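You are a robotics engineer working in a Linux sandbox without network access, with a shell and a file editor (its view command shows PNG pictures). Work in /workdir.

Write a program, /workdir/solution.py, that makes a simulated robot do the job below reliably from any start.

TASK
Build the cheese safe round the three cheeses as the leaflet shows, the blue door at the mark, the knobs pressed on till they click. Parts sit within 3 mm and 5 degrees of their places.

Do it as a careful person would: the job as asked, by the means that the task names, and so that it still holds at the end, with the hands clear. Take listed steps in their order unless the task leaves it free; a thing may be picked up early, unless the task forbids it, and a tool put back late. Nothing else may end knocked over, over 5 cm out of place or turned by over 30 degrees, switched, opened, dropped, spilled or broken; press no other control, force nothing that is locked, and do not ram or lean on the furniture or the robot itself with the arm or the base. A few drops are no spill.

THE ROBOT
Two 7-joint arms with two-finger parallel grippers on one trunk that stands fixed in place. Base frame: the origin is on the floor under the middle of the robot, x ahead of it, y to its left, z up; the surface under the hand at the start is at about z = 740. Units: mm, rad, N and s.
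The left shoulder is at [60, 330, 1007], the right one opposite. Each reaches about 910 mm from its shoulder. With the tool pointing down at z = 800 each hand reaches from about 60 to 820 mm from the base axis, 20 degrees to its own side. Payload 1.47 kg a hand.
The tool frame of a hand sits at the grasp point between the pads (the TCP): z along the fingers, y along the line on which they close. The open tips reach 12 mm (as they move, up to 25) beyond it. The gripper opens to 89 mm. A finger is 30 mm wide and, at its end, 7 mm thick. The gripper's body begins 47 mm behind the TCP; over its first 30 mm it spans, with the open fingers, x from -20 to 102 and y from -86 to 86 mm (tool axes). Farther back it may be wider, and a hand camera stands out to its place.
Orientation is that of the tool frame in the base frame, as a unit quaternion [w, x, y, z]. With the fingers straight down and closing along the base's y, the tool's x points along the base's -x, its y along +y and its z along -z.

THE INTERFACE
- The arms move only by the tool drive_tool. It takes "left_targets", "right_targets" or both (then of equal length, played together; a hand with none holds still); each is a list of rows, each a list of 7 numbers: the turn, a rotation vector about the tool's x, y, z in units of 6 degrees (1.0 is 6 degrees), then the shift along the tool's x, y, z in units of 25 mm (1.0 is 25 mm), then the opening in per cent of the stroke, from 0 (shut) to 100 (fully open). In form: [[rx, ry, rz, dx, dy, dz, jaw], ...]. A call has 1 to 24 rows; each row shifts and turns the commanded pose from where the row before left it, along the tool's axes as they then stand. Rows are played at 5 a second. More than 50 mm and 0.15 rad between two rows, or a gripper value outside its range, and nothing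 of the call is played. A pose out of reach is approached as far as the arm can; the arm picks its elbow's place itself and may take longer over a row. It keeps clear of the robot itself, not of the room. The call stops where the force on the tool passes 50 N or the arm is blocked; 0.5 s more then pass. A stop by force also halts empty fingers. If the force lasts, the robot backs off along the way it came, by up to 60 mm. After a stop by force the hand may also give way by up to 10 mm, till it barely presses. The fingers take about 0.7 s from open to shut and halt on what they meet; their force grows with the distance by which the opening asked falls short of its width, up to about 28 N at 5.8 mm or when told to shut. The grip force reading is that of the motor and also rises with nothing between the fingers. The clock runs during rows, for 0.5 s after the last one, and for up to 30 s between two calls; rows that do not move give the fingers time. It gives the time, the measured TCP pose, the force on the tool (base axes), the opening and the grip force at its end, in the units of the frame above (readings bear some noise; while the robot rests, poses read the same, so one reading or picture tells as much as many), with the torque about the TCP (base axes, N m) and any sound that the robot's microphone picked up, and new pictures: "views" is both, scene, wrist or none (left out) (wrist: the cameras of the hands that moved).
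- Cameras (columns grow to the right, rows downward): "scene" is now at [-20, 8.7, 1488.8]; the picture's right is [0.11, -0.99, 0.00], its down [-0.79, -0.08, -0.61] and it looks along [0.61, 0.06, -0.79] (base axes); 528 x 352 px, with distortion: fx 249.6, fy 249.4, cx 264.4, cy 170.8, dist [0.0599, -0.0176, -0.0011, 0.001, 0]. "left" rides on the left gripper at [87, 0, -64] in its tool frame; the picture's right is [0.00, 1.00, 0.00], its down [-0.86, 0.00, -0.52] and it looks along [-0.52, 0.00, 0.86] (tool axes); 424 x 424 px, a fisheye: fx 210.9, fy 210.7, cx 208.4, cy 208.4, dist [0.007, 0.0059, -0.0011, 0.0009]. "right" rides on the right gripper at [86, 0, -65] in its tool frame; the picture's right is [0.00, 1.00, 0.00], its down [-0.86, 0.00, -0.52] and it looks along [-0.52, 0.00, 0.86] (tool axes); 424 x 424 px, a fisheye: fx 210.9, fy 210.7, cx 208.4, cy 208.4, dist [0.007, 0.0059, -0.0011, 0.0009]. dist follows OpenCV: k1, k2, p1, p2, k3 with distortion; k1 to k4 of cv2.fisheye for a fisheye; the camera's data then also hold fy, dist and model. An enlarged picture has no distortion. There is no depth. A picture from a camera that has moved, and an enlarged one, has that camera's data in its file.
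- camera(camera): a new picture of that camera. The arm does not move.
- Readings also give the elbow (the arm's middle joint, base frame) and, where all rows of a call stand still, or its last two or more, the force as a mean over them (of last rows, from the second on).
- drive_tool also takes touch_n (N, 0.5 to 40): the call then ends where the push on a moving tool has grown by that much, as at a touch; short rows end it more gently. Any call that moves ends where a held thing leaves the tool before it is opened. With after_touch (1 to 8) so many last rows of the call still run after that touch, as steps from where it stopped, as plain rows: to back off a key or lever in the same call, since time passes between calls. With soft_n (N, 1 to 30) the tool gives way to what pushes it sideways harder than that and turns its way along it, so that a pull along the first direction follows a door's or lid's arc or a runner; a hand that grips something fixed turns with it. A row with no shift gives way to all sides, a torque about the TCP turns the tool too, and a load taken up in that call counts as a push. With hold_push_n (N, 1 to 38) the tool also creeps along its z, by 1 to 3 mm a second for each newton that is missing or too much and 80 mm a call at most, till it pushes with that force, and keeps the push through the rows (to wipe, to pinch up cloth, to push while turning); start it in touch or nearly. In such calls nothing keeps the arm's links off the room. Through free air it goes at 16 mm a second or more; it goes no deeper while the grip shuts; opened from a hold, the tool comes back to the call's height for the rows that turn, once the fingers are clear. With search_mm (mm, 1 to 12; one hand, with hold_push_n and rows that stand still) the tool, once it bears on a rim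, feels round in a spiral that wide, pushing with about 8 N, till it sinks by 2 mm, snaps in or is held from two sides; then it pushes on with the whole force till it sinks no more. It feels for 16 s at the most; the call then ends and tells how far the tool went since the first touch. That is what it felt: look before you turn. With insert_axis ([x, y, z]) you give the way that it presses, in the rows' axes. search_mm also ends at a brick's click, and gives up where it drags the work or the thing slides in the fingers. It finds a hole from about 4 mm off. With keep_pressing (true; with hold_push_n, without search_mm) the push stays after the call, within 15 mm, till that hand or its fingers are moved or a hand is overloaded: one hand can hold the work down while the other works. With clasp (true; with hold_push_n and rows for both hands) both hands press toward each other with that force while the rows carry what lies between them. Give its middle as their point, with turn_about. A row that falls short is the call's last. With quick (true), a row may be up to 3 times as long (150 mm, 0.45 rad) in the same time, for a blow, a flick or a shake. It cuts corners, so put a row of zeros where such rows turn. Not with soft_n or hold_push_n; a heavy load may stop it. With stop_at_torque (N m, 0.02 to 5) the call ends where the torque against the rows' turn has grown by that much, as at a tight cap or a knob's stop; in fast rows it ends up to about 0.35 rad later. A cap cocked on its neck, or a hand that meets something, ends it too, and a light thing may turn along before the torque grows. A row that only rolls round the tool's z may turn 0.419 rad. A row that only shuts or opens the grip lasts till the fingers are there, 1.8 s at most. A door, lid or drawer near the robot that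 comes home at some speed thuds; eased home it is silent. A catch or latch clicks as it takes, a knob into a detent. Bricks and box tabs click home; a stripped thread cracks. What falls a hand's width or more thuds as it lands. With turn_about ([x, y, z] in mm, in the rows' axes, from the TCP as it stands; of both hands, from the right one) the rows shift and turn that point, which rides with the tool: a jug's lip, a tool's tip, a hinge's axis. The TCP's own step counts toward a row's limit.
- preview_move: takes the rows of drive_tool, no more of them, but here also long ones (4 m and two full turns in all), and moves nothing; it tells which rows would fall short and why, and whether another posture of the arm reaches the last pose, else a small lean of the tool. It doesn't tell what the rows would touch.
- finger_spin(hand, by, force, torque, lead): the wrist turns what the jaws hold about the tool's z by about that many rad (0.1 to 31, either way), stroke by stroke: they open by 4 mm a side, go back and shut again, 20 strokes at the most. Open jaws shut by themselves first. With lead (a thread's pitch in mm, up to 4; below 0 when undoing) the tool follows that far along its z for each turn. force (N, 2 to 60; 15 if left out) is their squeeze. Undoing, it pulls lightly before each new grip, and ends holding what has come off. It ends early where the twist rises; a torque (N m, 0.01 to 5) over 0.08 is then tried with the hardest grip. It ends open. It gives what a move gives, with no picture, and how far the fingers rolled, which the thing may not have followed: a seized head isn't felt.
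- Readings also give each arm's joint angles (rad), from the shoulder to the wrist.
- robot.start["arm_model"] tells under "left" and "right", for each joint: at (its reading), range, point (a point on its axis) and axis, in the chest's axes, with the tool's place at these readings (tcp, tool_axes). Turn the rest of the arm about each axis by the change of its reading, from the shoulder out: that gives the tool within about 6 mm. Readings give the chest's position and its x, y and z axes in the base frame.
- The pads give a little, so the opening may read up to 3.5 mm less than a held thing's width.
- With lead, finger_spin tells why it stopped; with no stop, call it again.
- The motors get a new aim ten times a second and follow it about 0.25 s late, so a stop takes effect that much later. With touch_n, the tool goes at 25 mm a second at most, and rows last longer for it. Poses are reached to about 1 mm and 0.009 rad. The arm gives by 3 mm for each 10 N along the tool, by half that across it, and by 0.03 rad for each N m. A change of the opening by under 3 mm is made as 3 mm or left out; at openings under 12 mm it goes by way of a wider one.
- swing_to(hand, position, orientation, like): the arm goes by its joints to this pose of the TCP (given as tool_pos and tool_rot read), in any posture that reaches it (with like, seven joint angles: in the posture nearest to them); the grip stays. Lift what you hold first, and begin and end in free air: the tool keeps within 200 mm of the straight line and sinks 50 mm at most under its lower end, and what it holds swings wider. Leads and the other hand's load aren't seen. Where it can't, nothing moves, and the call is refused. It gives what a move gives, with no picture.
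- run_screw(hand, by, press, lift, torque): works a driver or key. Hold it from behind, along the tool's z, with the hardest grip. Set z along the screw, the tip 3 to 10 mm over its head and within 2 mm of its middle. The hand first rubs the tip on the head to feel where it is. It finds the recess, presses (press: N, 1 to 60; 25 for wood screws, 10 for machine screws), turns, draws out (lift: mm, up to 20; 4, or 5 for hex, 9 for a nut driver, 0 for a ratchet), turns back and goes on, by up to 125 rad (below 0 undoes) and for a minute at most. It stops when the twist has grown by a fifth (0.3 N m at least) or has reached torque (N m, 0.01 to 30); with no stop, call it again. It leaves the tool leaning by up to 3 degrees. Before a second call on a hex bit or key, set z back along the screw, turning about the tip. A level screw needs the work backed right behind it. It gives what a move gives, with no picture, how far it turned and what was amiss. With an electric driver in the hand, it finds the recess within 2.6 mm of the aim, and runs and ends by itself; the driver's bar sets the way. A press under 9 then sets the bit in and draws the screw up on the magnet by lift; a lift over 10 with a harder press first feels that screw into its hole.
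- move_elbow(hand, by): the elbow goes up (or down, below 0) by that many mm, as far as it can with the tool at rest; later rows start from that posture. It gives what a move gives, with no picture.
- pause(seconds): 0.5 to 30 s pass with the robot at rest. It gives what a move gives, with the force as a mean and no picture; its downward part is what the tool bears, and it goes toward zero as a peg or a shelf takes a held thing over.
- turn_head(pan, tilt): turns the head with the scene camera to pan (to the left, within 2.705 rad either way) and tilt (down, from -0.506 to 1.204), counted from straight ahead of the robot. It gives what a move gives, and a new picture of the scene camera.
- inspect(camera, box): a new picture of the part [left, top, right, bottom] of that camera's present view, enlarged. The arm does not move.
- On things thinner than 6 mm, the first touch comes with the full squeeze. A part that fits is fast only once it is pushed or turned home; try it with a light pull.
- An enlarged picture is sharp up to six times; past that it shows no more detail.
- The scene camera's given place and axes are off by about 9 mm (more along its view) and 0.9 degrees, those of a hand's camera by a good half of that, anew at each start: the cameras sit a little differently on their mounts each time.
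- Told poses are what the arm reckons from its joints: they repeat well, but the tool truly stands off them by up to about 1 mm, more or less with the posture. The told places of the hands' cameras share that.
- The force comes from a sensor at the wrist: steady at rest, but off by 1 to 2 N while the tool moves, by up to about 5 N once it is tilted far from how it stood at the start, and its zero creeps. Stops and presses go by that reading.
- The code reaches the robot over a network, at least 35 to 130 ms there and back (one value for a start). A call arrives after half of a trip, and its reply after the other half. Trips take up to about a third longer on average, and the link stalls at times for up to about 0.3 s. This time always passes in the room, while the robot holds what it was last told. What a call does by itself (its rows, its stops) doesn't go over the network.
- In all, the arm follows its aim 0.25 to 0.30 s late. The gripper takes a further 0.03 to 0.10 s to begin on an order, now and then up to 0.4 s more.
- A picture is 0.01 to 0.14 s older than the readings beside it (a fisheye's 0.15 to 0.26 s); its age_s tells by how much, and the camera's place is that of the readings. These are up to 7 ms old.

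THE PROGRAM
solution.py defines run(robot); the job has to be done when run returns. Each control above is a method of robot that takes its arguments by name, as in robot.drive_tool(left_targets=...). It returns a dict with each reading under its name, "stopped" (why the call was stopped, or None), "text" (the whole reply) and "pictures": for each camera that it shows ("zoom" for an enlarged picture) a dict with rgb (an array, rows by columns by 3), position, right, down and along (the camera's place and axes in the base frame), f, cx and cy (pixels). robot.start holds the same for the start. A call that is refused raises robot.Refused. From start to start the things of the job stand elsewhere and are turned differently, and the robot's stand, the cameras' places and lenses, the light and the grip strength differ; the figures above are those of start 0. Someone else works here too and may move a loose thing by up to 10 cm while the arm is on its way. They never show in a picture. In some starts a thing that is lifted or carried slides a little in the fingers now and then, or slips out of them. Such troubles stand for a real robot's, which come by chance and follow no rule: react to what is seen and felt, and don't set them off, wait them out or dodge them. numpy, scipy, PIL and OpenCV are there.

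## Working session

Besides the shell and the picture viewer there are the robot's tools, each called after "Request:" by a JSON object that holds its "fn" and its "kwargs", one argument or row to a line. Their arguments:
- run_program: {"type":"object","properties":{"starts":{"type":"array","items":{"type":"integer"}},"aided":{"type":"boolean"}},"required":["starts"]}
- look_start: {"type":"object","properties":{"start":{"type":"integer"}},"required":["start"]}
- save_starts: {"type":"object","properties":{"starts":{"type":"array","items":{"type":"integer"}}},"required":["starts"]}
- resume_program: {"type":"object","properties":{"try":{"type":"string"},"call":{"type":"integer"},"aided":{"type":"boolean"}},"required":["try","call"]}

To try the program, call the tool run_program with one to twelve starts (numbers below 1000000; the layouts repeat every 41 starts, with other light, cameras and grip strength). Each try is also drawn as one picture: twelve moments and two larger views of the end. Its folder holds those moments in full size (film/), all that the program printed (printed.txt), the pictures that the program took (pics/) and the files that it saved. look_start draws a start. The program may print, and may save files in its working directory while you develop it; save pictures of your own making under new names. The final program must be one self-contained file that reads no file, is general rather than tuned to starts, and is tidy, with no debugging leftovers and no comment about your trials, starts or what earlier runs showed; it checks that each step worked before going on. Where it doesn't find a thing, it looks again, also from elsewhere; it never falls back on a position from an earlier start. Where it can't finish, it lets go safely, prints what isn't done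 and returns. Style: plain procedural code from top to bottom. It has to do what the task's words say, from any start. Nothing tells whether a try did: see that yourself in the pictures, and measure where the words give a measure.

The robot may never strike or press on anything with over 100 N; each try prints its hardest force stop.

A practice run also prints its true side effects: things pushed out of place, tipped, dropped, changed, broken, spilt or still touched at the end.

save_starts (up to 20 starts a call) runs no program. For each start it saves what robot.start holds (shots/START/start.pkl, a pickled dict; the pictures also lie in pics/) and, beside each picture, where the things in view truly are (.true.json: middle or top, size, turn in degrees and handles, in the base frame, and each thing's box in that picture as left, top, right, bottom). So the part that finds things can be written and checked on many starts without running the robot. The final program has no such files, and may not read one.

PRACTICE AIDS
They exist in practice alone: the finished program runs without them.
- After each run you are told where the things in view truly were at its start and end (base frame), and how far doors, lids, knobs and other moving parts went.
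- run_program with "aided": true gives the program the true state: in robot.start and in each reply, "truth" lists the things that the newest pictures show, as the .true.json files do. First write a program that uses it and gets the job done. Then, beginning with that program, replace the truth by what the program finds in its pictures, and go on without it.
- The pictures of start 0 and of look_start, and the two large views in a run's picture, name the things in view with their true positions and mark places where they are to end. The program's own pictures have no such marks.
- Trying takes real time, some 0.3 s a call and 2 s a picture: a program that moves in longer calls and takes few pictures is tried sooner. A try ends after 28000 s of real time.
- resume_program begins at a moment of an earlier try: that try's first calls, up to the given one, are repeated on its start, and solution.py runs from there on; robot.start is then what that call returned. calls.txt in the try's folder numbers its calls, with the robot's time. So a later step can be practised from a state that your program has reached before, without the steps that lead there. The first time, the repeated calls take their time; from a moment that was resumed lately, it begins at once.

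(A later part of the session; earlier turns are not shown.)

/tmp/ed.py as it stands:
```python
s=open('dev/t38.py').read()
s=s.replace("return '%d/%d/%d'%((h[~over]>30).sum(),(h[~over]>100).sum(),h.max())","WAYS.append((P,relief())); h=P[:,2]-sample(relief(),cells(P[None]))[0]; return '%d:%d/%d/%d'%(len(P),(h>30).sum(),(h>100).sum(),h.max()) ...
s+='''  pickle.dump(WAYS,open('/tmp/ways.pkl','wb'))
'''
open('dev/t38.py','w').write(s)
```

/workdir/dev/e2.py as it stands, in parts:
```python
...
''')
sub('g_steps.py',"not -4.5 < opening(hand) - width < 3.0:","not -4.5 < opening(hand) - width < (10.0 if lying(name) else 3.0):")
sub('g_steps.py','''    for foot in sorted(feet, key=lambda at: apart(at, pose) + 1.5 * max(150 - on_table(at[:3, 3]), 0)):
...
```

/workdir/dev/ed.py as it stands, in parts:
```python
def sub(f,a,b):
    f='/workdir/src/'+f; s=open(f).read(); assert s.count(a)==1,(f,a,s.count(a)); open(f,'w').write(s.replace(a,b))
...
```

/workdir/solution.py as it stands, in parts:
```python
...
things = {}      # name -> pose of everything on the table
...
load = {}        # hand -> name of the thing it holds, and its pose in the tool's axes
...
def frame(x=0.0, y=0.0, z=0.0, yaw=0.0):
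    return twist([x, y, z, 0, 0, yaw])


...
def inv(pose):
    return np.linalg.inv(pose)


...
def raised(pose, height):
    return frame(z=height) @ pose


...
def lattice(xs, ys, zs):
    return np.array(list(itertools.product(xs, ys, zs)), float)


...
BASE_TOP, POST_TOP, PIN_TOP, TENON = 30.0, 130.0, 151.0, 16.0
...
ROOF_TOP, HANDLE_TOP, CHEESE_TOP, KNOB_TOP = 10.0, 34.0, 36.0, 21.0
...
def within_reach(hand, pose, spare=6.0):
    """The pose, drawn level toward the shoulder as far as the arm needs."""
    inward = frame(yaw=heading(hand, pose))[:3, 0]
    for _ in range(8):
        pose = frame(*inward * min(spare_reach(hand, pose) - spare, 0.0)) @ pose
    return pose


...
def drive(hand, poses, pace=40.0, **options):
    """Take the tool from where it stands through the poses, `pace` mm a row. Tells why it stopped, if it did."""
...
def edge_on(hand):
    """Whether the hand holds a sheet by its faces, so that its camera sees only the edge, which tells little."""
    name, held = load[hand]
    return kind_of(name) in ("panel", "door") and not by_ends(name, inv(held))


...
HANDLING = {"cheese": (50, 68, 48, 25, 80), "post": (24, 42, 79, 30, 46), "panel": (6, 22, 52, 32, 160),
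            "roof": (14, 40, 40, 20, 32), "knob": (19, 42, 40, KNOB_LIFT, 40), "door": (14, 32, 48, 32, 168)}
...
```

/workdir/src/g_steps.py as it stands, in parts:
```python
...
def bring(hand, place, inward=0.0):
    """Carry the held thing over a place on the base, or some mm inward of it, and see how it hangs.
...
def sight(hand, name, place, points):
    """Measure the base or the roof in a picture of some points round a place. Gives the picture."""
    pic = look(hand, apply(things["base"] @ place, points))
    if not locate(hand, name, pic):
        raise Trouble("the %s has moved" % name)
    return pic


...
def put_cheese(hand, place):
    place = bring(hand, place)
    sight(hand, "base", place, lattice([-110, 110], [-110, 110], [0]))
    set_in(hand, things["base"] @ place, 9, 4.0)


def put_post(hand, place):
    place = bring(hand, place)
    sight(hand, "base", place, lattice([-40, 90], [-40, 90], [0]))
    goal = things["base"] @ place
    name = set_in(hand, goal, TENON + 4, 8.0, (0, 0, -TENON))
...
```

View /workdir/dev/m.png

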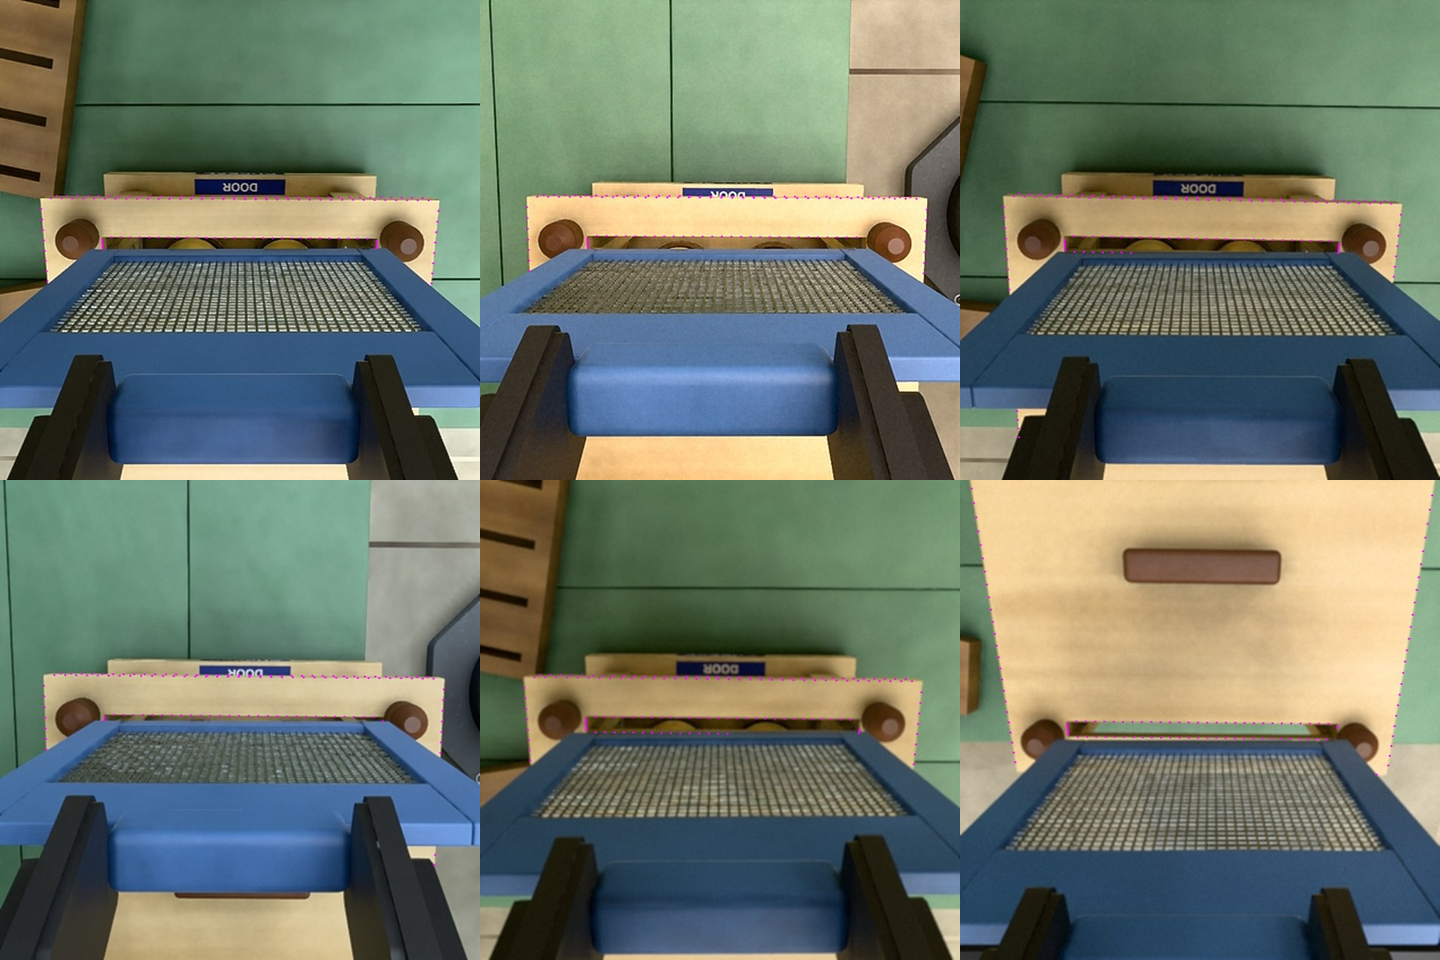

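```bash
cd /workdir && sed -n 596,609p solution.py; sed -n 626,676p solution.py; sed -n 693,749p solution.py; sed -n 1902,1990p solution.py; cat dev/ed.py; cat dev/full.py
```

```text
def spare_reach(hand, pose):
    wrist = wrist_of(hand, pose)
    along = (wrist * pose[..., :3, 2]).sum(-1)
    return UPPER_ARM + FOREARM - np.hypot(along, np.sqrt((wrist ** 2).sum(-1) - along ** 2) - WRIST_OFFSET)


def within_reach(hand, pose, spare=6.0):
    """The pose, drawn level toward the shoulder as far as the arm needs."""
    inward = frame(yaw=heading(hand, pose))[:3, 0]
    for _ in range(8):
        pose = frame(*inward * min(spare_reach(hand, pose) - spare, 0.0)) @ pose
    return pose


def drive(hand, poses, pace=40.0, **options):
    """Take the tool from where it stands through the poses, `pace` mm a row. Tells why it stopped, if it did."""
    rows, here = [], tool(hand)
    for pose in poses:
        whole = untwist(inv(here) @ pose)
        count = int(max(np.linalg.norm(whole[:3]) / pace, np.linalg.norm(whole[3:]) / min(8.4, pace / 2))) + 1
        marks = [between(here, pose, index / count) for index in range(count + 1)]
        for before, after in zip(marks, marks[1:]):
            step = untwist(inv(before) @ after)
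            rows.append(np.r_[step[3:] / 6, step[:3] / 25, np.clip(100 * jaw[hand] / STROKE, 0, 100)].tolist())
        here = pose
    for first in range(0, len(rows), 24):
        reply = call("drive_tool", **{hand + "_targets": rows[first:first + 24]}, **options)
        check_load(hand, reply["stopped"])
        if "out of reach" in reply["text"]:
            swing(hand, tool(hand), reply[hand + "_joint angles"])   # later rows are to count from where the tool is
            return "out of reach"
        if reply["stopped"]:
            return reply["stopped"]
    return None


def empty(hand, kind):
    """Whether the fingers have closed farther than a thing of some kind would let them."""
    return opening(hand) < max(HANDLING[kind][0] / 2, jaw[hand] + 0.9)


def check_load(hand, stopped):
    """Notice if the held thing has left the fingers. Right over a seat, it is likely to have fallen into that;
    anywhere else it has to be searched for."""
    if hand not in load:
        return
    name, held = load[hand]
    if "left the tool" in (stopped or ""):
        call("pause", seconds=0.5)
    if empty(hand, kind_of(name)):
        link["fell"] = tool(hand) @ held
        for place, holder in (link["taken from"], link["bound for"]):
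            if holder and name != "roof" and apart(link["fell"], place) < 8:
                things[name], seat[name] = place, holder
        del load[hand]
        fallen.add(name)
        set_jaw(hand, HANDLING[kind_of(name)][1])
        raise Trouble("the %s slipped out of the fingers" % kind_of(name))


def rise(hand, height, pace=20.0, **options):
    return drive(hand, [raised(tool(hand), height)], pace, **options)


def set_jaw(hand, width):
def room_for(body, pose, solids):
    """How far points that ride with the tool stay from the solids and from all below them, up to 60 mm."""
    points, room = apply(pose, body), 60.0
    for place, solid in solids:
        middle, size = apply(place, solid.mean(0)), np.abs(place[:3, :3]) @ (solid[1] - solid[0]) / 2
        near = points[(points[:, 2] < middle[2] + size[2] + room)
                      & (np.abs(points - middle)[:, :2] < size[:2] + room).all(1)]
        room = np.min(distance_to(np.maximum(near, [-np.inf, -np.inf, middle[2]]), [(place, solid)]), initial=room)
    return float(room)


def column(hand, pose, height):
    """Poses from one straight up to a height, bent toward the shoulder where the arm ends."""
    spare = min(6.0, spare_reach(hand, pose))
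    return [within_reach(hand, raised(pose, up), spare)
            for up in np.linspace(0, height - pose[2, 3], int((height - pose[2, 3]) / 38) + 2)]


def crossing(hand, start, end, gap=38.0):
    """Poses between two, turning the way that the wrist allows."""
    turn = wrist_turn(hand, end) - wrist_turn(hand, start) + heading(hand, end) - heading(hand, start)
    count = int(max(apart(end, start) / gap, abs(turn) / 7.5)) + 1
    unturned = end.copy()
    unturned[:3, :3] = frame(yaw=-turn)[:3, :3] @ end[:3, :3]
    poses = [between(start, unturned, index / count) for index in range(count + 1)]
    for index, pose in enumerate(poses):
        pose[:3, :3] = frame(yaw=turn * index / count)[:3, :3] @ pose[:3, :3]
    return [within_reach(hand, pose, min(6.0, spare_reach(hand, start), spare_reach(hand, end))) for pose in poses]


def distinct(poses):
    return [pose for before, pose in zip(poses, poses[1:]) if not np.allclose(before, pose, atol=1e-3)]


def travel(hand, goal):
    """Go to a pose by the lowest way that is clear of everything, feeling the way down where it is narrow."""
    start, body, solids = tool(hand), body_of(hand), all_but()
    at_ends = min(room_for(body, start, solids), room_for(body, goal, solids))
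    ways = []
    for height in max(start[2, 3], goal[2, 3]) + np.array([0, 20, 45, 75, 110, 150, 200, 260, 320]):
        up, down = column(hand, start, height), column(hand, goal, height)[::-1]
        across = crossing(hand, up[-1], down[0])
        short = len(across) <= 3 and height == max(start[2, 3], goal[2, 3])
        overhead = min(room_for(body, pose, solids) for pose in across) - (min(at_ends - 1, 20) if short else 20)
        spare = min(overhead, min(room_for(body, pose, solids) for pose in up + down) - min(at_ends - 1, 8), 0)
        ways.append((spare, min(overhead - SLIDING_ROOM * (hand in load and not short), 0), up + across, down))
        if ways[-1][:2] == (0, 0) or height > 1150:
            break
    spare, _, over, down = max(ways, key=lambda way: way[:2])
    if spare < -6 or room_for(body, goal, solids) < 0:
        raise Trouble("no clear way for the %s hand" % hand)
    roomy = len(list(itertools.takewhile(lambda pose: room_for(body, pose, solids) > 11, down[1:]))) + 1
    if (drive(hand, distinct([start] + over + down[:roomy])) or drive(hand, distinct(down[roomy - 1:]), touch_n=8.0)
            or np.linalg.norm(tool(hand)[:3, 3] - goal[:3, 3]) > 8):
        raise Trouble("the %s hand was stopped on its way" % hand)


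def install(names, put, place):
    """Take one of some like parts and put it into a place on the base."""
    goal = things["base"] @ place
    link["bound for"] = goal, "base"
    waiting = [name for name in names if name in things and name not in fitted]
    misplaced = [name for name in waiting if seat.get(name) == "base" or name in fallen]
    hand = link["at work"]
    if hand in load:
        take_turn(hand)
    else:
        hand = pick_up(misplaced or waiting, goal, HANDS[kind_of(names[0])])
    name, _ = load[hand]
    put(hand, place)
    fitted.append(name)


def install_roof():
    if not load and "roof" in things and things["roof"][2, 3] < TABLE + 100:
        inspect_safe("right")
    install(["roof"], put_roof, PLACES["roof"][0])


def clear_hand():
    """Put away what is held, and take the hand out of the way."""
    hand = link["at work"]
    if hand in load:
        name, _ = load[hand]
        if kind_of(name) in ROUND:
            set_down(hand, free_place(hand, name, tool(hand), [things["base"]]))
        else:
            set_down(hand, *link["home", name])
    park(hand)


def look_again():
    """See from the head whether the large things are still in their places, and find what is missing."""
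    clear_hand()
    pics = overview()
    for name in loose(["base", "roof", "post rack", "panel rack"]):
        shown = top_of_safe() if name == "base" else name
        if name not in fallen and fit_large(pics[1:], shown)[1] < 0.6 and follow(pics, name):
            refine(pics, shown)
    search(pics)


def persist(step, *arguments):
    """Do a step. After a mishap, look afresh and try again; a thing still in the hand gets a second try first."""
    for attempt in range(9):
        try:
            if load and lean_of(link["taken from"][0]) > 45:
                stand_up(link["at work"])
            if attempt and step is not find_kit and not (load and attempt % 2 and step is not place_base):
                look_again()
            return step(*arguments)
        except Trouble as trouble:
            reason = trouble
            print("Mishap: %s." % trouble)
    raise reason


def far_first(kind):
    return sorted(PLACES[kind], key=lambda place: -apart(things["base"] @ place, frame(*SHOULDER["left"])))


def build():
    persist(find_kit)
    persist(place_base)
    for names, put in ((CHEESES, put_cheese), (POSTS, put_post), (PANELS, put_panel)):
        for place in far_first(kind_of(names[0])):
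            persist(install, names, put, place)
    persist(install_roof)
    for place in far_first("knob"):
        persist(install, KNOBS, put_knob, place)
        persist(press, fitted[-1])
    persist(install, ["door"], put_door, PLACES["door"][0])


def abandon():
    """Leave what is held on a free part of the table, whichever way it hangs, and take the hand away."""
    hand = link["at work"]
    if hand in load:
        name, held = load[hand]
        place = free_place(hand, name, tool(hand), [things["base"]])
        pose = frame(*(place - tool(hand) @ held)[:3, 3]) @ tool(hand)
        hover(hand, pose, 90)
        stand_on_table(hand, pose @ held, 90)
    park(hand)


def sub(f,a,b):
    f='/workdir/src/'+f; s=open(f).read(); assert s.count(a)==1,(f,a,s.count(a)); open(f,'w').write(s.replace(a,b))
def func(f,name,new):
    import re
    f='/workdir/src/'+f; s=open(f).read(); m=re.search(r'^def %s\(.*?(?=^\S|\Z)'%name,s,re.S|re.M); assert m,(f,name)
    rest=s[m.end():]
    open(f,'w').write(s[:m.start()]+(new.strip('\n')+'\n\n\n' if new else '')+rest)
# ---- dev tail
_persist=persist
DBG['step']=0; DBG['skip']=0
def persist(step,*a):
    DBG['step']+=1
    if DBG['step']<=DBG['skip']: return
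    label=f"{DBG['step']:02d}"
    what=step.__name__+(' '+kind_of(a[0][0]) if step.__name__=='install' else '')
    print('## step',label,what)
    r=_persist(step,*a); keep(label)
    if DBG['step']<=2: show()
    return r
_init=Trouble.__init__
def _tinit(self,*a):
    DBG.setdefault('tr',[]).append((DBG['calls'],a[0][:50])); _init(self,*a); fr=traceback.extract_stack()[:-1]
    print(f"!! [{DBG['calls']}] t={link['now']['time_s']} TROUBLE {a} in",' < '.join(f.name for f in fr[::-1][:6]))
Trouble.__init__=_tinit
_cg=choose_grasp
def choose_grasp(names,goal,hands):
    r=_cg(names,goal,hands)
    if goal is not None and r[1]: print(f"  [{DBG['calls']}] grasp cost {r[0]:.1f} {r[1]} {r[2]} at {things[r[2]][:3,3]} tilt {np.degrees(np.arccos(min(1,-r[3][2,2]))):.0f}")
    return r
_cs=choose_site
def choose_site():
    p=_cs(); print('  site',p[-1][:2,3],'from',p[0][:2,3],'turn',round(wrap(yaw_of(p[-1])-yaw_of(p[0]))),'strain',site_strain(p[-1][None]),in_the_way(p)); return p
_fo=follow
def follow(pics,name):
    b=things[name][:2,3].copy(); r=_fo(pics,name); print(f"  [{DBG['calls']}] follow {name} {r} {b} -> {things[name][:2,3]}")
    if DBG['save']: pickle.dump([{k:v for k,v in p.items() if k not in('soft','colours')} for p in pics],open(f"follow{DBG['calls']:03d}.pkl",'wb'))
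    return r
_ov=overview
def overview():
    pics=_ov(); pickle.dump([{k:v for k,v in p.items() if k not in('soft','colours')} for p in pics],open(f"survey{DBG['calls']:03d}.pkl",'wb')); return pics
_run=run
RESUME=None
def run(robot):
    global wake
    if RESUME:
        DBG['skip']=RESUME[1]; wake=lambda r: restore(r,f'/workdir/runs/{RESUME[0]}/state_{RESUME[1]:02d}.pkl')
    try: _run(robot)
    except Exception: traceback.print_exc(file=__import__('sys').stdout); print('!! CRASH')
    show(); print(('.'*999+'\n')*3+'== end',link['now']['time_s'],'real',round(time.time()-DBG['t0']),'fitted',len(fitted),'troubles',DBG.get('tr'))
```

```bash
cd /workdir && python - <<'E'
exec(open('dev/ed.py').read())
sub('g_steps.py','''    place = bring(hand, place)
    sight(hand, "roof", place, lattice([-130, 130], [-30, 30], [POST_TOP]))
    slot = things["base"] @ place @ frame(z=POST_TOP + ROOF_TOP)
    drive(hand, [raised(slot, 12) @ inv(load[hand][1])], 20.0)
''','''    place = bring(hand, place)
    grasp = inv(load[hand][1])
    if not edge_on(hand):   # drawn back from the camera, the door does not hide the slot
        back = frame(y=-24 * np.sign(grasp[1, 0]), z=HANDLING["door"][4])
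        drive(hand, [within_reach(hand, things["base"] @ place @ back @ grasp)], 20.0)
    sight(hand, "roof", place, lattice([-130, 130], [-30, 30], [POST_TOP]))
    slot = things["base"] @ place @ frame(z=POST_TOP + ROOF_TOP)
    drive(hand, [within_reach(hand, raised(slot, 28) @ grasp, 4.0), raised(slot, 12) @ grasp], 20.0)
''')
E
dev/build.sh dev; grep -n "KNOB_TOP\b.*=\|HANDLE_TOP.*=\|ROOF_TOP.*=" solution.py | head -3
```

```text
2135 solution.py
163:ROOF_TOP, HANDLE_TOP, CHEESE_TOP, KNOB_TOP = 10.0, 34.0, 36.0, 21.0
```

Request:
{"fn": "run_program", "kwargs": {
  "starts": [160,163,132,145,157,130,201,204,173,186,198,171]
}}

```text
start 160: the program ran to its end; ended at 1070 s after 660 calls; force stops 0; side effects: none; picture: runs/057_start160/film.png
truly, at the start (base frame, mm): cheese safe base middle [702.0, -141.0, 757.0], turned 123.0 degrees; small round cheese middle [473.0, -270.0, 758.0], turned 22.0 degrees; small round cheese middle [492.0, -371.0, 758.0], turned 99.0 degrees; small round cheese middle [467.0, -484.0, 758.0], turned 3.0 degrees; grooved post middle [482.0, 324.0, 831.0], turned -81.0 degrees; grooved post middle [492.0, 264.0, 831.0], turned -81.0 degrees; grooved post middle [502.0, 205.0, 831.0], turned 99.0 degrees; grooved post middle [511.0, 146.0, 831.0], turned 9.0 degrees; gauze panel middle [650.0, 197.0, 810.0], turned -102.0 degrees; gauze panel middle [691.0, 188.0, 810.0], turned -102.0 degrees; gauze panel middle [732.0, 179.0, 810.0], turned -102.0 degrees; sliding door panel middle [775.0, 170.0, 829.0], turned -102.0 degrees; cheese safe roof middle [690.0, -507.0, 757.0], turned -32.0 degrees; post knob middle [527.0, -51.0, 750.0], turned 154.0 degrees; post knob middle [524.0, -116.0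, 750.0], turned -135.0 degrees; post knob middle [471.0, -122.0, 750.0], turned -62.0 degrees
truly, at the end (base frame, mm): cheese safe base middle [530.0, -30.0, 757.0], turned 90.0 degrees; small round cheese middle [563.0, -66.0, 788.0], turned 24.0 degrees; small round cheese middle [563.0, 6.0, 788.0], turned 129.0 degrees; small round cheese middle [500.0, -30.0, 788.0], turned -12.0 degrees; grooved post middle [611.0, 49.0, 837.0], turned 180.0 degrees; grooved post middle [451.0, 50.0, 837.0], turned -89.0 degrees; grooved post middle [450.0, -110.0, 837.0], turned -1.0 degrees; grooved post middle [610.0, -111.0, 837.0], turned 90.0 degrees; gauze panel middle [530.0, -111.0, 834.0], turned 0.0 degrees; gauze panel middle [531.0, 50.0, 834.0], turned 179.0 degrees; gauze panel middle [451.0, -29.0, 834.0], turned -91.0 degrees; sliding door panel middle [611.0, -32.0, 853.0], turned -90.0 degrees; cheese safe roof middle [530.0, -30.0, 917.0], turned 90.0 degrees; post knob middle [446.0, -114.0, 921.0], turned 178.0 degrees; post knob middle [447.0, 54.0, 921.0], turned -123.0 degrees; post knob middle [614.0, -115.0, 921.0], turned -85.0 degrees
.........................................................................................................................................................................................................................................................................................................................................................................................................................
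.......................................................................................................................................................................................................................................................................................................................................................................................................................................................................................................................................................................................................................................................................................................................................................................................................................................................................................................................................................................................................................................
.......................................................................................................................................................................................................................................................................................................................................................................................................................................................................................................................................................................................................................................................................................................................................................................................................................................................................................................................................................................................................................................
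== end 1070.2 real 2015 fitted 16 troubles [(459, 'the knob slipped out of the fingers')]

start 163: the program ran to its end; ended at 957 s after 598 calls; force stops 0; side effects: none; picture: runs/057_start163/film.png
truly, at the start (base frame, mm): cheese safe base middle [672.0, -23.0, 757.0], turned 177.0 degrees; small round cheese middle [534.0, -238.0, 758.0], turned 36.0 degrees; small round cheese middle [448.0, -285.0, 758.0], turned 53.0 degrees; small round cheese middle [550.0, -345.0, 758.0], turned 22.0 degrees; grooved post middle [516.0, 477.0, 831.0], turned -84.0 degrees; grooved post middle [522.0, 417.0, 831.0], turned -84.0 degrees; grooved post middle [528.0, 357.0, 831.0], turned 96.0 degrees; grooved post middle [535.0, 298.0, 831.0], turned 6.0 degrees; gauze panel middle [676.0, 261.0, 810.0], turned -110.0 degrees; gauze panel middle [715.0, 246.0, 810.0], turned -110.0 degrees; gauze panel middle [755.0, 232.0, 810.0], turned -110.0 degrees; sliding door panel middle [796.0, 217.0, 829.0], turned -110.0 degrees; cheese safe roof middle [808.0, -316.0, 757.0], turned 115.0 degrees; post knob middle [436.0, 145.0, 750.0], turned 47.0 degrees; post knob middle [475.0, 58.0, 750.0], turned -93.0 degrees; post knob middle [498.0, -24.0, 750.0], turned 45.0 degrees
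truly, at the end (base frame, mm): cheese safe base middle [530.0, 40.0, 757.0], turned -180.0 degrees; small round cheese middle [532.0, 9.0, 788.0], turned 37.0 degrees; small round cheese middle [495.0, 72.0, 788.0], turned -23.0 degrees; grooved post middle [611.0, -40.0, 838.0], turned 90.0 degrees; grooved post middle [610.0, 121.0, 837.0], turned -180.0 degrees; grooved post middle [449.0, 119.0, 838.0], turned -90.0 degrees; grooved post middle [451.0, -41.0, 837.0], turned 0.0 degrees; gauze panel middle [531.0, -40.0, 834.0], turned 0.0 degrees; gauze panel middle [450.0, 39.0, 834.0], turned -89.0 degrees; sliding door panel middle [529.0, 121.0, 853.0], turned -180.0 degrees; cheese safe roof middle [530.0, 40.0, 917.0], turned -180.0 degrees; post knob middle [447.0, -45.0, 921.0], turned 22.0 degrees; post knob middle [445.0, 124.0, 921.0], turned -100.0 degrees; post knob middle [614.0, 125.0, 921.0], turned 58.0 degrees; post knob middle [615.0, -44.0, 921.0], turned -66.0 degrees; post holder middle [523.0, 387.0, 752.0], turned -84.0 degrees
....................................................................................................................................................................................................................................................................................................................................................................................................................................................................
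.......................................................................................................................................................................................................................................................................................................................................................................................................................................................................................................................................................................................................................................................................................................................................................................................................................................................................................................................................................................................................................................
.......................................................................................................................................................................................................................................................................................................................................................................................................................................................................................................................................................................................................................................................................................................................................................................................................................................................................................................................................................................................................................................
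== end 956.7 real 1845 fitted 16 troubles None

start 132: the program ran to its end; ended at 1027 s after 638 calls; force stops 0; side effects: none; picture: runs/057_start132/film.png
truly, at the start (base frame, mm): cheese safe base middle [733.0, -3.0, 757.0], turned 41.0 degrees; small round cheese middle [462.0, -101.0, 758.0], turned -40.0 degrees; small round cheese middle [541.0, -326.0, 758.0], turned -147.0 degrees; small round cheese middle [654.0, -511.0, 758.0], turned -124.0 degrees; grooved post middle [561.0, 382.0, 831.0], turned -96.0 degrees; grooved post middle [554.0, 323.0, 831.0], turned -96.0 degrees; grooved post middle [547.0, 263.0, 831.0], turned 84.0 degrees; grooved post middle [540.0, 203.0, 831.0], turned -6.0 degrees; gauze panel middle [656.0, 321.0, 810.0], turned -108.0 degrees; gauze panel middle [696.0, 308.0, 810.0], turned -108.0 degrees; gauze panel middle [736.0, 295.0, 810.0], turned -108.0 degrees; sliding door panel middle [778.0, 281.0, 829.0], turned -108.0 degrees; cheese safe roof middle [729.0, -335.0, 757.0], turned -5.0 degrees; post knob middle [493.0, -36.0, 750.0], turned -147.0 degrees; post knob middle [512.0, 132.0, 750.0], turned 36.0 degrees; post knob middle [554.0, 39.0, 750.0], turned 16.0 degrees
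truly, at the end (base frame, mm): cheese safe base middle [580.0, 31.0, 757.0], turned 89.0 degrees; small round cheese middle [613.0, 68.0, 788.0], turned 4.0 degrees; small round cheese middle [612.0, -6.0, 788.0], turned -147.0 degrees; small round cheese middle [550.0, 31.0, 788.0], turned -140.0 degrees; grooved post middle [662.0, 111.0, 837.0], turned 179.0 degrees; grooved post middle [501.0, 112.0, 837.0], turned -91.0 degrees; grooved post middle [500.0, -48.0, 837.0], turned -1.0 degrees; grooved post middle [660.0, -49.0, 837.0], turned 90.0 degrees; gauze panel middle [580.0, -48.0, 834.0], turned -1.0 degrees; gauze panel middle [501.0, 32.0, 834.0], turned -90.0 degrees; sliding door panel middle [661.0, 31.0, 853.0], turned -91.0 degrees; cheese safe roof middle [581.0, 31.0, 917.0], turned 89.0 degrees; post knob middle [496.0, -52.0, 921.0], turned -152.0 degrees; post knob middle [664.0, -53.0, 921.0], turned -25.0 degrees; post knob middle [497.0, 116.0, 921.0], turned 11.0 degrees; post knob middle [666.0, 115.0, 921.0], turned -90.0 degrees
...................................................................................................................................................................................................................................................................................................................................................................................................................................................................
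.......................................................................................................................................................................................................................................................................................................................................................................................................................................................................................................................................................................................................................................................................................................................................................................................................................................................................................................................................................................................................................................
.......................................................................................................................................................................................................................................................................................................................................................................................................................................................................................................................................................................................................................................................................................................................................................................................................................................................................................................................................................................................................................................
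== end 1027.2 real 1863 fitted 16 troubles None

start 145: the program ran to its end; ended at 969 s after 583 calls; force stops 0; side effects: none; picture: runs/057_start145/film.png
truly, at the start (base frame, mm): cheese safe base middle [644.0, 110.0, 757.0], turned -94.0 degrees; small round cheese middle [472.0, -71.0, 758.0], turned 78.0 degrees; small round cheese middle [484.0, -226.0, 758.0], turned -51.0 degrees; small round cheese middle [646.0, -382.0, 758.0], turned -27.0 degrees; grooved post middle [507.0, 475.0, 831.0], turned -103.0 degrees; grooved post middle [493.0, 417.0, 831.0], turned -103.0 degrees; grooved post middle [480.0, 358.0, 831.0], turned 77.0 degrees; grooved post middle [466.0, 300.0, 831.0], turned -13.0 degrees; gauze panel middle [637.0, 396.0, 810.0], turned -73.0 degrees; gauze panel middle [677.0, 408.0, 810.0], turned -73.0 degrees; gauze panel middle [717.0, 420.0, 810.0], turned -73.0 degrees; sliding door panel middle [759.0, 433.0, 829.0], turned -73.0 degrees; cheese safe roof middle [646.0, -170.0, 757.0], turned 0.0 degrees; post knob middle [643.0, 270.0, 750.0], turned -77.0 degrees; post knob middle [495.0, 51.0, 750.0], turned -70.0 degrees; post knob middle [481.0, 223.0, 750.0], turned -102.0 degrees
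truly, at the end (base frame, mm): cheese safe base middle [539.0, 80.0, 757.0], turned -90.0 degrees; small round cheese middle [571.0, 81.0, 788.0], turned 78.0 degrees; small round cheese middle [508.0, 44.0, 788.0], turned -51.0 degrees; small round cheese middle [508.0, 117.0, 788.0], turned 33.0 degrees; grooved post middle [619.0, -1.0, 837.0], turned 90.0 degrees; grooved post middle [459.0, 160.0, 837.0], turned -90.0 degrees; grooved post middle [459.0, 0.0, 837.0], turned 0.0 degrees; gauze panel middle [620.0, 79.0, 834.0], turned -90.0 degrees; gauze panel middle [539.0, 0.0, 834.0], turned 0.0 degrees; gauze panel middle [540.0, 159.0, 834.0], turned 180.0 degrees; sliding door panel middle [458.0, 79.0, 853.0], turned -90.0 degrees; cheese safe roof middle [539.0, 79.0, 917.0], turned -90.0 degrees; post knob middle [624.0, 164.0, 921.0], turned -105.0 degrees; post knob middle [455.0, 164.0, 921.0], turned -58.0 degrees; post knob middle [454.0, -4.0, 921.0], turned -85.0 degrees; post knob middle [623.0, -5.0, 921.0], turned 143.0 degrees
....................................................................................................................................................................................................................................................................................................................................................................................................................................................................
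.......................................................................................................................................................................................................................................................................................................................................................................................................................................................................................................................................................................................................................................................................................................................................................................................................................................................................................................................................................................................................................................
.......................................................................................................................................................................................................................................................................................................................................................................................................................................................................................................................................................................................................................................................................................................................................................................................................................................................................................................................................................................................................................................
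== end 968.8 real 1741 fitted 16 troubles None

start 157: the program ran to its end; ended at 1097 s after 661 calls; force stops 0; side effects: none; picture: runs/057_start157/film.png
truly, at the start (base frame, mm): cheese safe base middle [780.0, -2.0, 757.0], turned -77.0 degrees; small round cheese middle [564.0, -227.0, 758.0], turned 56.0 degrees; small round cheese middle [564.0, -319.0, 758.0], turned -74.0 degrees; small round cheese middle [650.0, -570.0, 758.0], turned -8.0 degrees; grooved post middle [554.0, 361.0, 831.0], turned -79.0 degrees; grooved post middle [565.0, 302.0, 831.0], turned -79.0 degrees; grooved post middle [577.0, 243.0, 831.0], turned 101.0 degrees; grooved post middle [588.0, 184.0, 831.0], turned 11.0 degrees; gauze panel middle [701.0, 254.0, 810.0], turned -65.0 degrees; gauze panel middle [739.0, 272.0, 810.0], turned -65.0 degrees; gauze panel middle [777.0, 290.0, 810.0], turned -65.0 degrees; sliding door panel middle [817.0, 308.0, 829.0], turned -65.0 degrees; cheese safe roof middle [758.0, -338.0, 757.0], turned 103.0 degrees; post knob middle [569.0, 35.0, 750.0], turned -7.0 degrees; post knob middle [612.0, 31.0, 750.0], turned -105.0 degrees; post knob middle [601.0, -122.0, 750.0], turned -44.0 degrees
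truly, at the end (base frame, mm): cheese safe base middle [599.0, 11.0, 757.0], turned -90.0 degrees; small round cheese middle [632.0, 12.0, 788.0], turned 57.0 degrees; small round cheese middle [568.0, -25.0, 788.0], turned -73.0 degrees; small round cheese middle [568.0, 46.0, 788.0], turned -69.0 degrees; grooved post middle [518.0, 90.0, 838.0], turned -90.0 degrees; grooved post middle [519.0, -70.0, 838.0], turned 0.0 degrees; grooved post middle [679.0, -69.0, 837.0], turned 90.0 degrees; gauze panel middle [679.0, 11.0, 834.0], turned -90.0 degrees; gauze panel middle [600.0, -69.0, 834.0], turned 0.0 degrees; sliding door panel middle [518.0, 9.0, 853.0], turned -90.0 degrees; cheese safe roof middle [598.0, 10.0, 917.0], turned -90.0 degrees; post knob middle [515.0, -74.0, 921.0], turned -7.0 degrees; post knob middle [683.0, 95.0, 921.0], turned -90.0 degrees; post knob middle [515.0, 94.0, 921.0], turned -79.0 degrees; post knob middle [683.0, -73.0, 921.0], turned -117.0 degrees
.........................................................................................................................................................................................................................................................................................................................................................................................................................
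.......................................................................................................................................................................................................................................................................................................................................................................................................................................................................................................................................................................................................................................................................................................................................................................................................................................................................................................................................................................................................................................
.......................................................................................................................................................................................................................................................................................................................................................................................................................................................................................................................................................................................................................................................................................................................................................................................................................................................................................................................................................................................................................................
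== end 1096.6 real 2028 fitted 16 troubles [(280, 'the post does not go into its place')]

start 130: the program ran to its end; ended at 930 s after 605 calls; force stops 0; side effects: none; picture: runs/057_start130/film.png
truly, at the start (base frame, mm): cheese safe base middle [659.0, 78.0, 757.0], turned -139.0 degrees; small round cheese middle [432.0, -144.0, 758.0], turned 122.0 degrees; small round cheese middle [477.0, -235.0, 758.0], turned -80.0 degrees; small round cheese middle [448.0, -362.0, 758.0], turned -122.0 degrees; grooved post middle [550.0, 503.0, 831.0], turned -88.0 degrees; grooved post middle [552.0, 443.0, 831.0], turned -88.0 degrees; grooved post middle [554.0, 383.0, 831.0], turned 92.0 degrees; grooved post middle [556.0, 323.0, 831.0], turned 2.0 degrees; gauze panel middle [669.0, 356.0, 810.0], turned -98.0 degrees; gauze panel middle [711.0, 350.0, 810.0], turned -98.0 degrees; gauze panel middle [752.0, 345.0, 810.0], turned -98.0 degrees; sliding door panel middle [796.0, 339.0, 829.0], turned -98.0 degrees; cheese safe roof middle [666.0, -281.0, 757.0], turned 29.0 degrees; post knob middle [482.0, 95.0, 750.0], turned -179.0 degrees; post knob middle [463.0, 131.0, 750.0], turned 7.0 degrees; post knob middle [464.0, 50.0, 750.0], turned -134.0 degrees
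truly, at the end (base frame, mm): cheese safe base middle [541.0, 69.0, 757.0], turned -90.0 degrees; small round cheese middle [573.0, 70.0, 788.0], turned 122.0 degrees; small round cheese middle [510.0, 33.0, 788.0], turned -79.0 degrees; small round cheese middle [509.0, 106.0, 788.0], turned -47.0 degrees; grooved post middle [622.0, -10.0, 837.0], turned 90.0 degrees; grooved post middle [460.0, 149.0, 837.0], turned -90.0 degrees; grooved post middle [461.0, -11.0, 837.0], turned 0.0 degrees; gauze panel middle [621.0, 70.0, 834.0], turned -90.0 degrees; gauze panel middle [542.0, -11.0, 834.0], turned 0.0 degrees; gauze panel middle [541.0, 150.0, 834.0], turned 1.0 degrees; sliding door panel middle [460.0, 68.0, 853.0], turned -90.0 degrees; cheese safe roof middle [541.0, 69.0, 917.0], turned -90.0 degrees; post knob middle [625.0, 154.0, 921.0], turned 146.0 degrees; post knob middle [626.0, -14.0, 921.0], turned 19.0 degrees; post knob middle [456.0, 153.0, 921.0], turned -140.0 degrees; post knob middle [457.0, -16.0, 921.0], turned -18.0 degrees
....................................................................................................................................................................................................................................................................................................................................................................................................................................................................
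.......................................................................................................................................................................................................................................................................................................................................................................................................................................................................................................................................................................................................................................................................................................................................................................................................................................................................................................................................................................................................................................
.......................................................................................................................................................................................................................................................................................................................................................................................................................................................................................................................................................................................................................................................................................................................................................................................................................................................................................................................................................................................................................................
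== end 929.7 real 1707 fitted 16 troubles None

start 201: the program ran to its end; ended at 946 s after 583 calls; force stops 0; side effects: none; picture: runs/057_start201/film.png
truly, at the start (base frame, mm): cheese safe base middle [702.0, -141.0, 757.0], turned 123.0 degrees; small round cheese middle [473.0, -270.0, 758.0], turned 22.0 degrees; small round cheese middle [492.0, -371.0, 758.0], turned 99.0 degrees; small round cheese middle [467.0, -484.0, 758.0], turned 3.0 degrees; grooved post middle [482.0, 324.0, 831.0], turned -81.0 degrees; grooved post middle [492.0, 264.0, 831.0], turned -81.0 degrees; grooved post middle [502.0, 205.0, 831.0], turned 99.0 degrees; grooved post middle [511.0, 146.0, 831.0], turned 9.0 degrees; gauze panel middle [650.0, 197.0, 810.0], turned -102.0 degrees; gauze panel middle [691.0, 188.0, 810.0], turned -102.0 degrees; gauze panel middle [732.0, 179.0, 810.0], turned -102.0 degrees; sliding door panel middle [775.0, 170.0, 829.0], turned -102.0 degrees; cheese safe roof middle [690.0, -507.0, 757.0], turned -32.0 degrees; post knob middle [527.0, -51.0, 750.0], turned 154.0 degrees; post knob middle [524.0, -116.0, 750.0], turned -135.0 degrees; post knob middle [471.0, -122.0, 750.0], turned -62.0 degrees
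truly, at the end (base frame, mm): cheese safe base middle [531.0, -29.0, 757.0], turned 89.0 degrees; small round cheese middle [564.0, -66.0, 788.0], turned 21.0 degrees; small round cheese middle [501.0, -29.0, 788.0], turned -12.0 degrees; grooved post middle [613.0, 49.0, 837.0], turned 180.0 degrees; grooved post middle [452.0, 52.0, 837.0], turned -91.0 degrees; grooved post middle [450.0, -109.0, 837.0], turned 0.0 degrees; grooved post middle [611.0, -111.0, 837.0], turned 89.0 degrees; gauze panel middle [531.0, -110.0, 834.0], turned 0.0 degrees; gauze panel middle [533.0, 50.0, 834.0], turned 179.0 degrees; gauze panel middle [451.0, -28.0, 834.0], turned 90.0 degrees; sliding door panel middle [612.0, -31.0, 853.0], turned -91.0 degrees; cheese safe roof middle [531.0, -30.0, 917.0], turned 89.0 degrees; post knob middle [617.0, 53.0, 921.0], turned 152.0 degrees; post knob middle [448.0, 56.0, 921.0], turned -73.0 degrees; post knob middle [615.0, -115.0, 921.0], turned -142.0 degrees; post knob middle [446.0, -113.0, 921.0], turned 177.0 degrees
....................................................................................................................................................................................................................................................................................................................................................................................................................................................................
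.......................................................................................................................................................................................................................................................................................................................................................................................................................................................................................................................................................................................................................................................................................................................................................................................................................................................................................................................................................................................................................................
.......................................................................................................................................................................................................................................................................................................................................................................................................................................................................................................................................................................................................................................................................................................................................................................................................................................................................................................................................................................................................................................
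== end 946.3 real 1753 fitted 16 troubles None

start 204: the program ran to its end; ended at 810 s after 521 calls; force stops 0; side effects: none; picture: runs/057_start204/film.png
truly, at the start (base frame, mm): cheese safe base middle [672.0, -23.0, 757.0], turned 177.0 degrees; small round cheese middle [534.0, -238.0, 758.0], turned 36.0 degrees; small round cheese middle [448.0, -285.0, 758.0], turned 53.0 degrees; small round cheese middle [550.0, -345.0, 758.0], turned 22.0 degrees; grooved post middle [516.0, 477.0, 831.0], turned -84.0 degrees; grooved post middle [522.0, 417.0, 831.0], turned -84.0 degrees; grooved post middle [528.0, 357.0, 831.0], turned 96.0 degrees; grooved post middle [535.0, 298.0, 831.0], turned 6.0 degrees; gauze panel middle [676.0, 261.0, 810.0], turned -110.0 degrees; gauze panel middle [715.0, 246.0, 810.0], turned -110.0 degrees; gauze panel middle [755.0, 232.0, 810.0], turned -110.0 degrees; sliding door panel middle [796.0, 217.0, 829.0], turned -110.0 degrees; cheese safe roof middle [808.0, -316.0, 757.0], turned 115.0 degrees; post knob middle [436.0, 145.0, 750.0], turned 47.0 degrees; post knob middle [475.0, 58.0, 750.0], turned -93.0 degrees; post knob middle [498.0, -24.0, 750.0], turned 45.0 degrees
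truly, at the end (base frame, mm): cheese safe base middle [528.0, 41.0, 757.0], turned -180.0 degrees; small round cheese middle [529.0, 10.0, 788.0], turned 37.0 degrees; small round cheese middle [565.0, 73.0, 788.0], turned 54.0 degrees; small round cheese middle [492.0, 72.0, 788.0], turned -23.0 degrees; grooved post middle [609.0, -38.0, 837.0], turned 92.0 degrees; grooved post middle [607.0, 122.0, 837.0], turned -179.0 degrees; grooved post middle [447.0, 121.0, 837.0], turned -90.0 degrees; grooved post middle [448.0, -40.0, 837.0], turned 0.0 degrees; gauze panel middle [607.0, 43.0, 834.0], turned -89.0 degrees; gauze panel middle [529.0, -40.0, 834.0], turned 0.0 degrees; gauze panel middle [447.0, 41.0, 834.0], turned -89.0 degrees; sliding door panel middle [796.0, 217.0, 829.0], turned -110.0 degrees; cheese safe roof middle [808.0, -316.0, 757.0], turned 115.0 degrees; post knob middle [612.0, -216.0, 750.0], turned 5.0 degrees; post knob middle [514.0, -432.0, 750.0], turned -100.0 degrees; post knob middle [633.0, -385.0, 750.0], turned 27.0 degrees
.................................
.......................................................................................................................................................................................................................................................................................................................................................................................................................................................................................................................................................................................................................................................................................................................................................................................................................................................................................................................................................................................................................................
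.......................................................................................................................................................................................................................................................................................................................................................................................................................................................................................................................................................................................................................................................................................................................................................................................................................................................................................................................................................................................................................................
== end 810.1 real 1474 fitted 10 troubles [(423, 'no hand can take a roof to its place'), (435, 'no hand can take a roof to its place'), (447, 'no hand can take a roof to its place'), (459, 'no hand can take a roof to its place'), (471, 'no hand can take a roof to its place'), (483, 'no hand can take a roof to its place'), (495, 'no hand can take a roof to its place'), (507, 'no hand can take a roof to its place'), (519, 'no hand can take a roof to its place')]

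start 173: the program ran to its end; ended at 962 s after 632 calls; force stops 0; side effects: none; picture: runs/057_start173/film.png
truly, at the start (base frame, mm): cheese safe base middle [733.0, -3.0, 757.0], turned 41.0 degrees; small round cheese middle [462.0, -101.0, 758.0], turned -40.0 degrees; small round cheese middle [541.0, -326.0, 758.0], turned -147.0 degrees; small round cheese middle [654.0, -511.0, 758.0], turned -124.0 degrees; grooved post middle [561.0, 382.0, 831.0], turned -96.0 degrees; grooved post middle [554.0, 323.0, 831.0], turned -96.0 degrees; grooved post middle [547.0, 263.0, 831.0], turned 84.0 degrees; grooved post middle [540.0, 203.0, 831.0], turned -6.0 degrees; gauze panel middle [656.0, 321.0, 810.0], turned -108.0 degrees; gauze panel middle [696.0, 308.0, 810.0], turned -108.0 degrees; gauze panel middle [736.0, 295.0, 810.0], turned -108.0 degrees; sliding door panel middle [778.0, 281.0, 829.0], turned -108.0 degrees; cheese safe roof middle [729.0, -335.0, 757.0], turned -5.0 degrees; post knob middle [493.0, -36.0, 750.0], turned -147.0 degrees; post knob middle [512.0, 132.0, 750.0], turned 36.0 degrees; post knob middle [554.0, 39.0, 750.0], turned 16.0 degrees
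truly, at the end (base frame, mm): cheese safe base middle [580.0, 30.0, 757.0], turned 90.0 degrees; small round cheese middle [612.0, 67.0, 788.0], turned -99.0 degrees; small round cheese middle [612.0, -6.0, 788.0], turned -147.0 degrees; small round cheese middle [549.0, 30.0, 788.0], turned -139.0 degrees; grooved post middle [660.0, 110.0, 837.0], turned 179.0 degrees; grooved post middle [499.0, 110.0, 838.0], turned -90.0 degrees; grooved post middle [500.0, -50.0, 837.0], turned 0.0 degrees; grooved post middle [659.0, -51.0, 838.0], turned 90.0 degrees; gauze panel middle [580.0, -51.0, 834.0], turned 0.0 degrees; gauze panel middle [499.0, 30.0, 834.0], turned -90.0 degrees; sliding door panel middle [659.0, 29.0, 853.0], turned -90.0 degrees; cheese safe roof middle [579.0, 30.0, 917.0], turned 90.0 degrees; post knob middle [496.0, -54.0, 921.0], turned -170.0 degrees; post knob middle [663.0, -55.0, 921.0], turned -26.0 degrees; post knob middle [664.0, 114.0, 921.0], turned -25.0 degrees; post knob middle [495.0, 114.0, 921.0], turned -100.0 degrees
....................................................................................................................................................................................................................................................................................................................................................................................................................................................................
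.......................................................................................................................................................................................................................................................................................................................................................................................................................................................................................................................................................................................................................................................................................................................................................................................................................................................................................................................................................................................................................................
.......................................................................................................................................................................................................................................................................................................................................................................................................................................................................................................................................................................................................................................................................................................................................................................................................................................................................................................................................................................................................................................
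== end 962.4 real 1755 fitted 16 troubles None

start 186: the program ran to its end; ended at 932 s after 587 calls; force stops 0; side effects: none; picture: runs/057_start186/film.png
truly, at the start (base frame, mm): cheese safe base middle [644.0, 110.0, 757.0], turned -94.0 degrees; small round cheese middle [472.0, -71.0, 758.0], turned 78.0 degrees; small round cheese middle [484.0, -226.0, 758.0], turned -51.0 degrees; small round cheese middle [646.0, -382.0, 758.0], turned -27.0 degrees; grooved post middle [507.0, 475.0, 831.0], turned -103.0 degrees; grooved post middle [493.0, 417.0, 831.0], turned -103.0 degrees; grooved post middle [480.0, 358.0, 831.0], turned 77.0 degrees; grooved post middle [466.0, 300.0, 831.0], turned -13.0 degrees; gauze panel middle [637.0, 396.0, 810.0], turned -73.0 degrees; gauze panel middle [677.0, 408.0, 810.0], turned -73.0 degrees; gauze panel middle [717.0, 420.0, 810.0], turned -73.0 degrees; sliding door panel middle [759.0, 433.0, 829.0], turned -73.0 degrees; cheese safe roof middle [646.0, -170.0, 757.0], turned 0.0 degrees; post knob middle [643.0, 270.0, 750.0], turned -77.0 degrees; post knob middle [495.0, 51.0, 750.0], turned -70.0 degrees; post knob middle [481.0, 223.0, 750.0], turned -102.0 degrees
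truly, at the end (base frame, mm): cheese safe base middle [530.0, 80.0, 757.0], turned -90.0 degrees; small round cheese middle [562.0, 81.0, 788.0], turned 78.0 degrees; small round cheese middle [499.0, 44.0, 788.0], turned -51.0 degrees; small round cheese middle [499.0, 117.0, 788.0], turned 28.0 degrees; grooved post middle [611.0, -1.0, 837.0], turned 91.0 degrees; grooved post middle [450.0, 159.0, 837.0], turned -90.0 degrees; grooved post middle [450.0, -1.0, 837.0], turned 0.0 degrees; gauze panel middle [611.0, 80.0, 834.0], turned -90.0 degrees; gauze panel middle [532.0, -1.0, 834.0], turned 0.0 degrees; sliding door panel middle [450.0, 78.0, 853.0], turned -90.0 degrees; cheese safe roof middle [530.0, 80.0, 917.0], turned -90.0 degrees; post knob middle [614.0, 164.0, 921.0], turned -97.0 degrees; post knob middle [446.0, 163.0, 921.0], turned -69.0 degrees; post knob middle [446.0, -5.0, 921.0], turned -69.0 degrees; post knob middle [615.0, -4.0, 921.0], turned 139.0 degrees; post holder middle [486.0, 388.0, 752.0], turned -103.0 degrees
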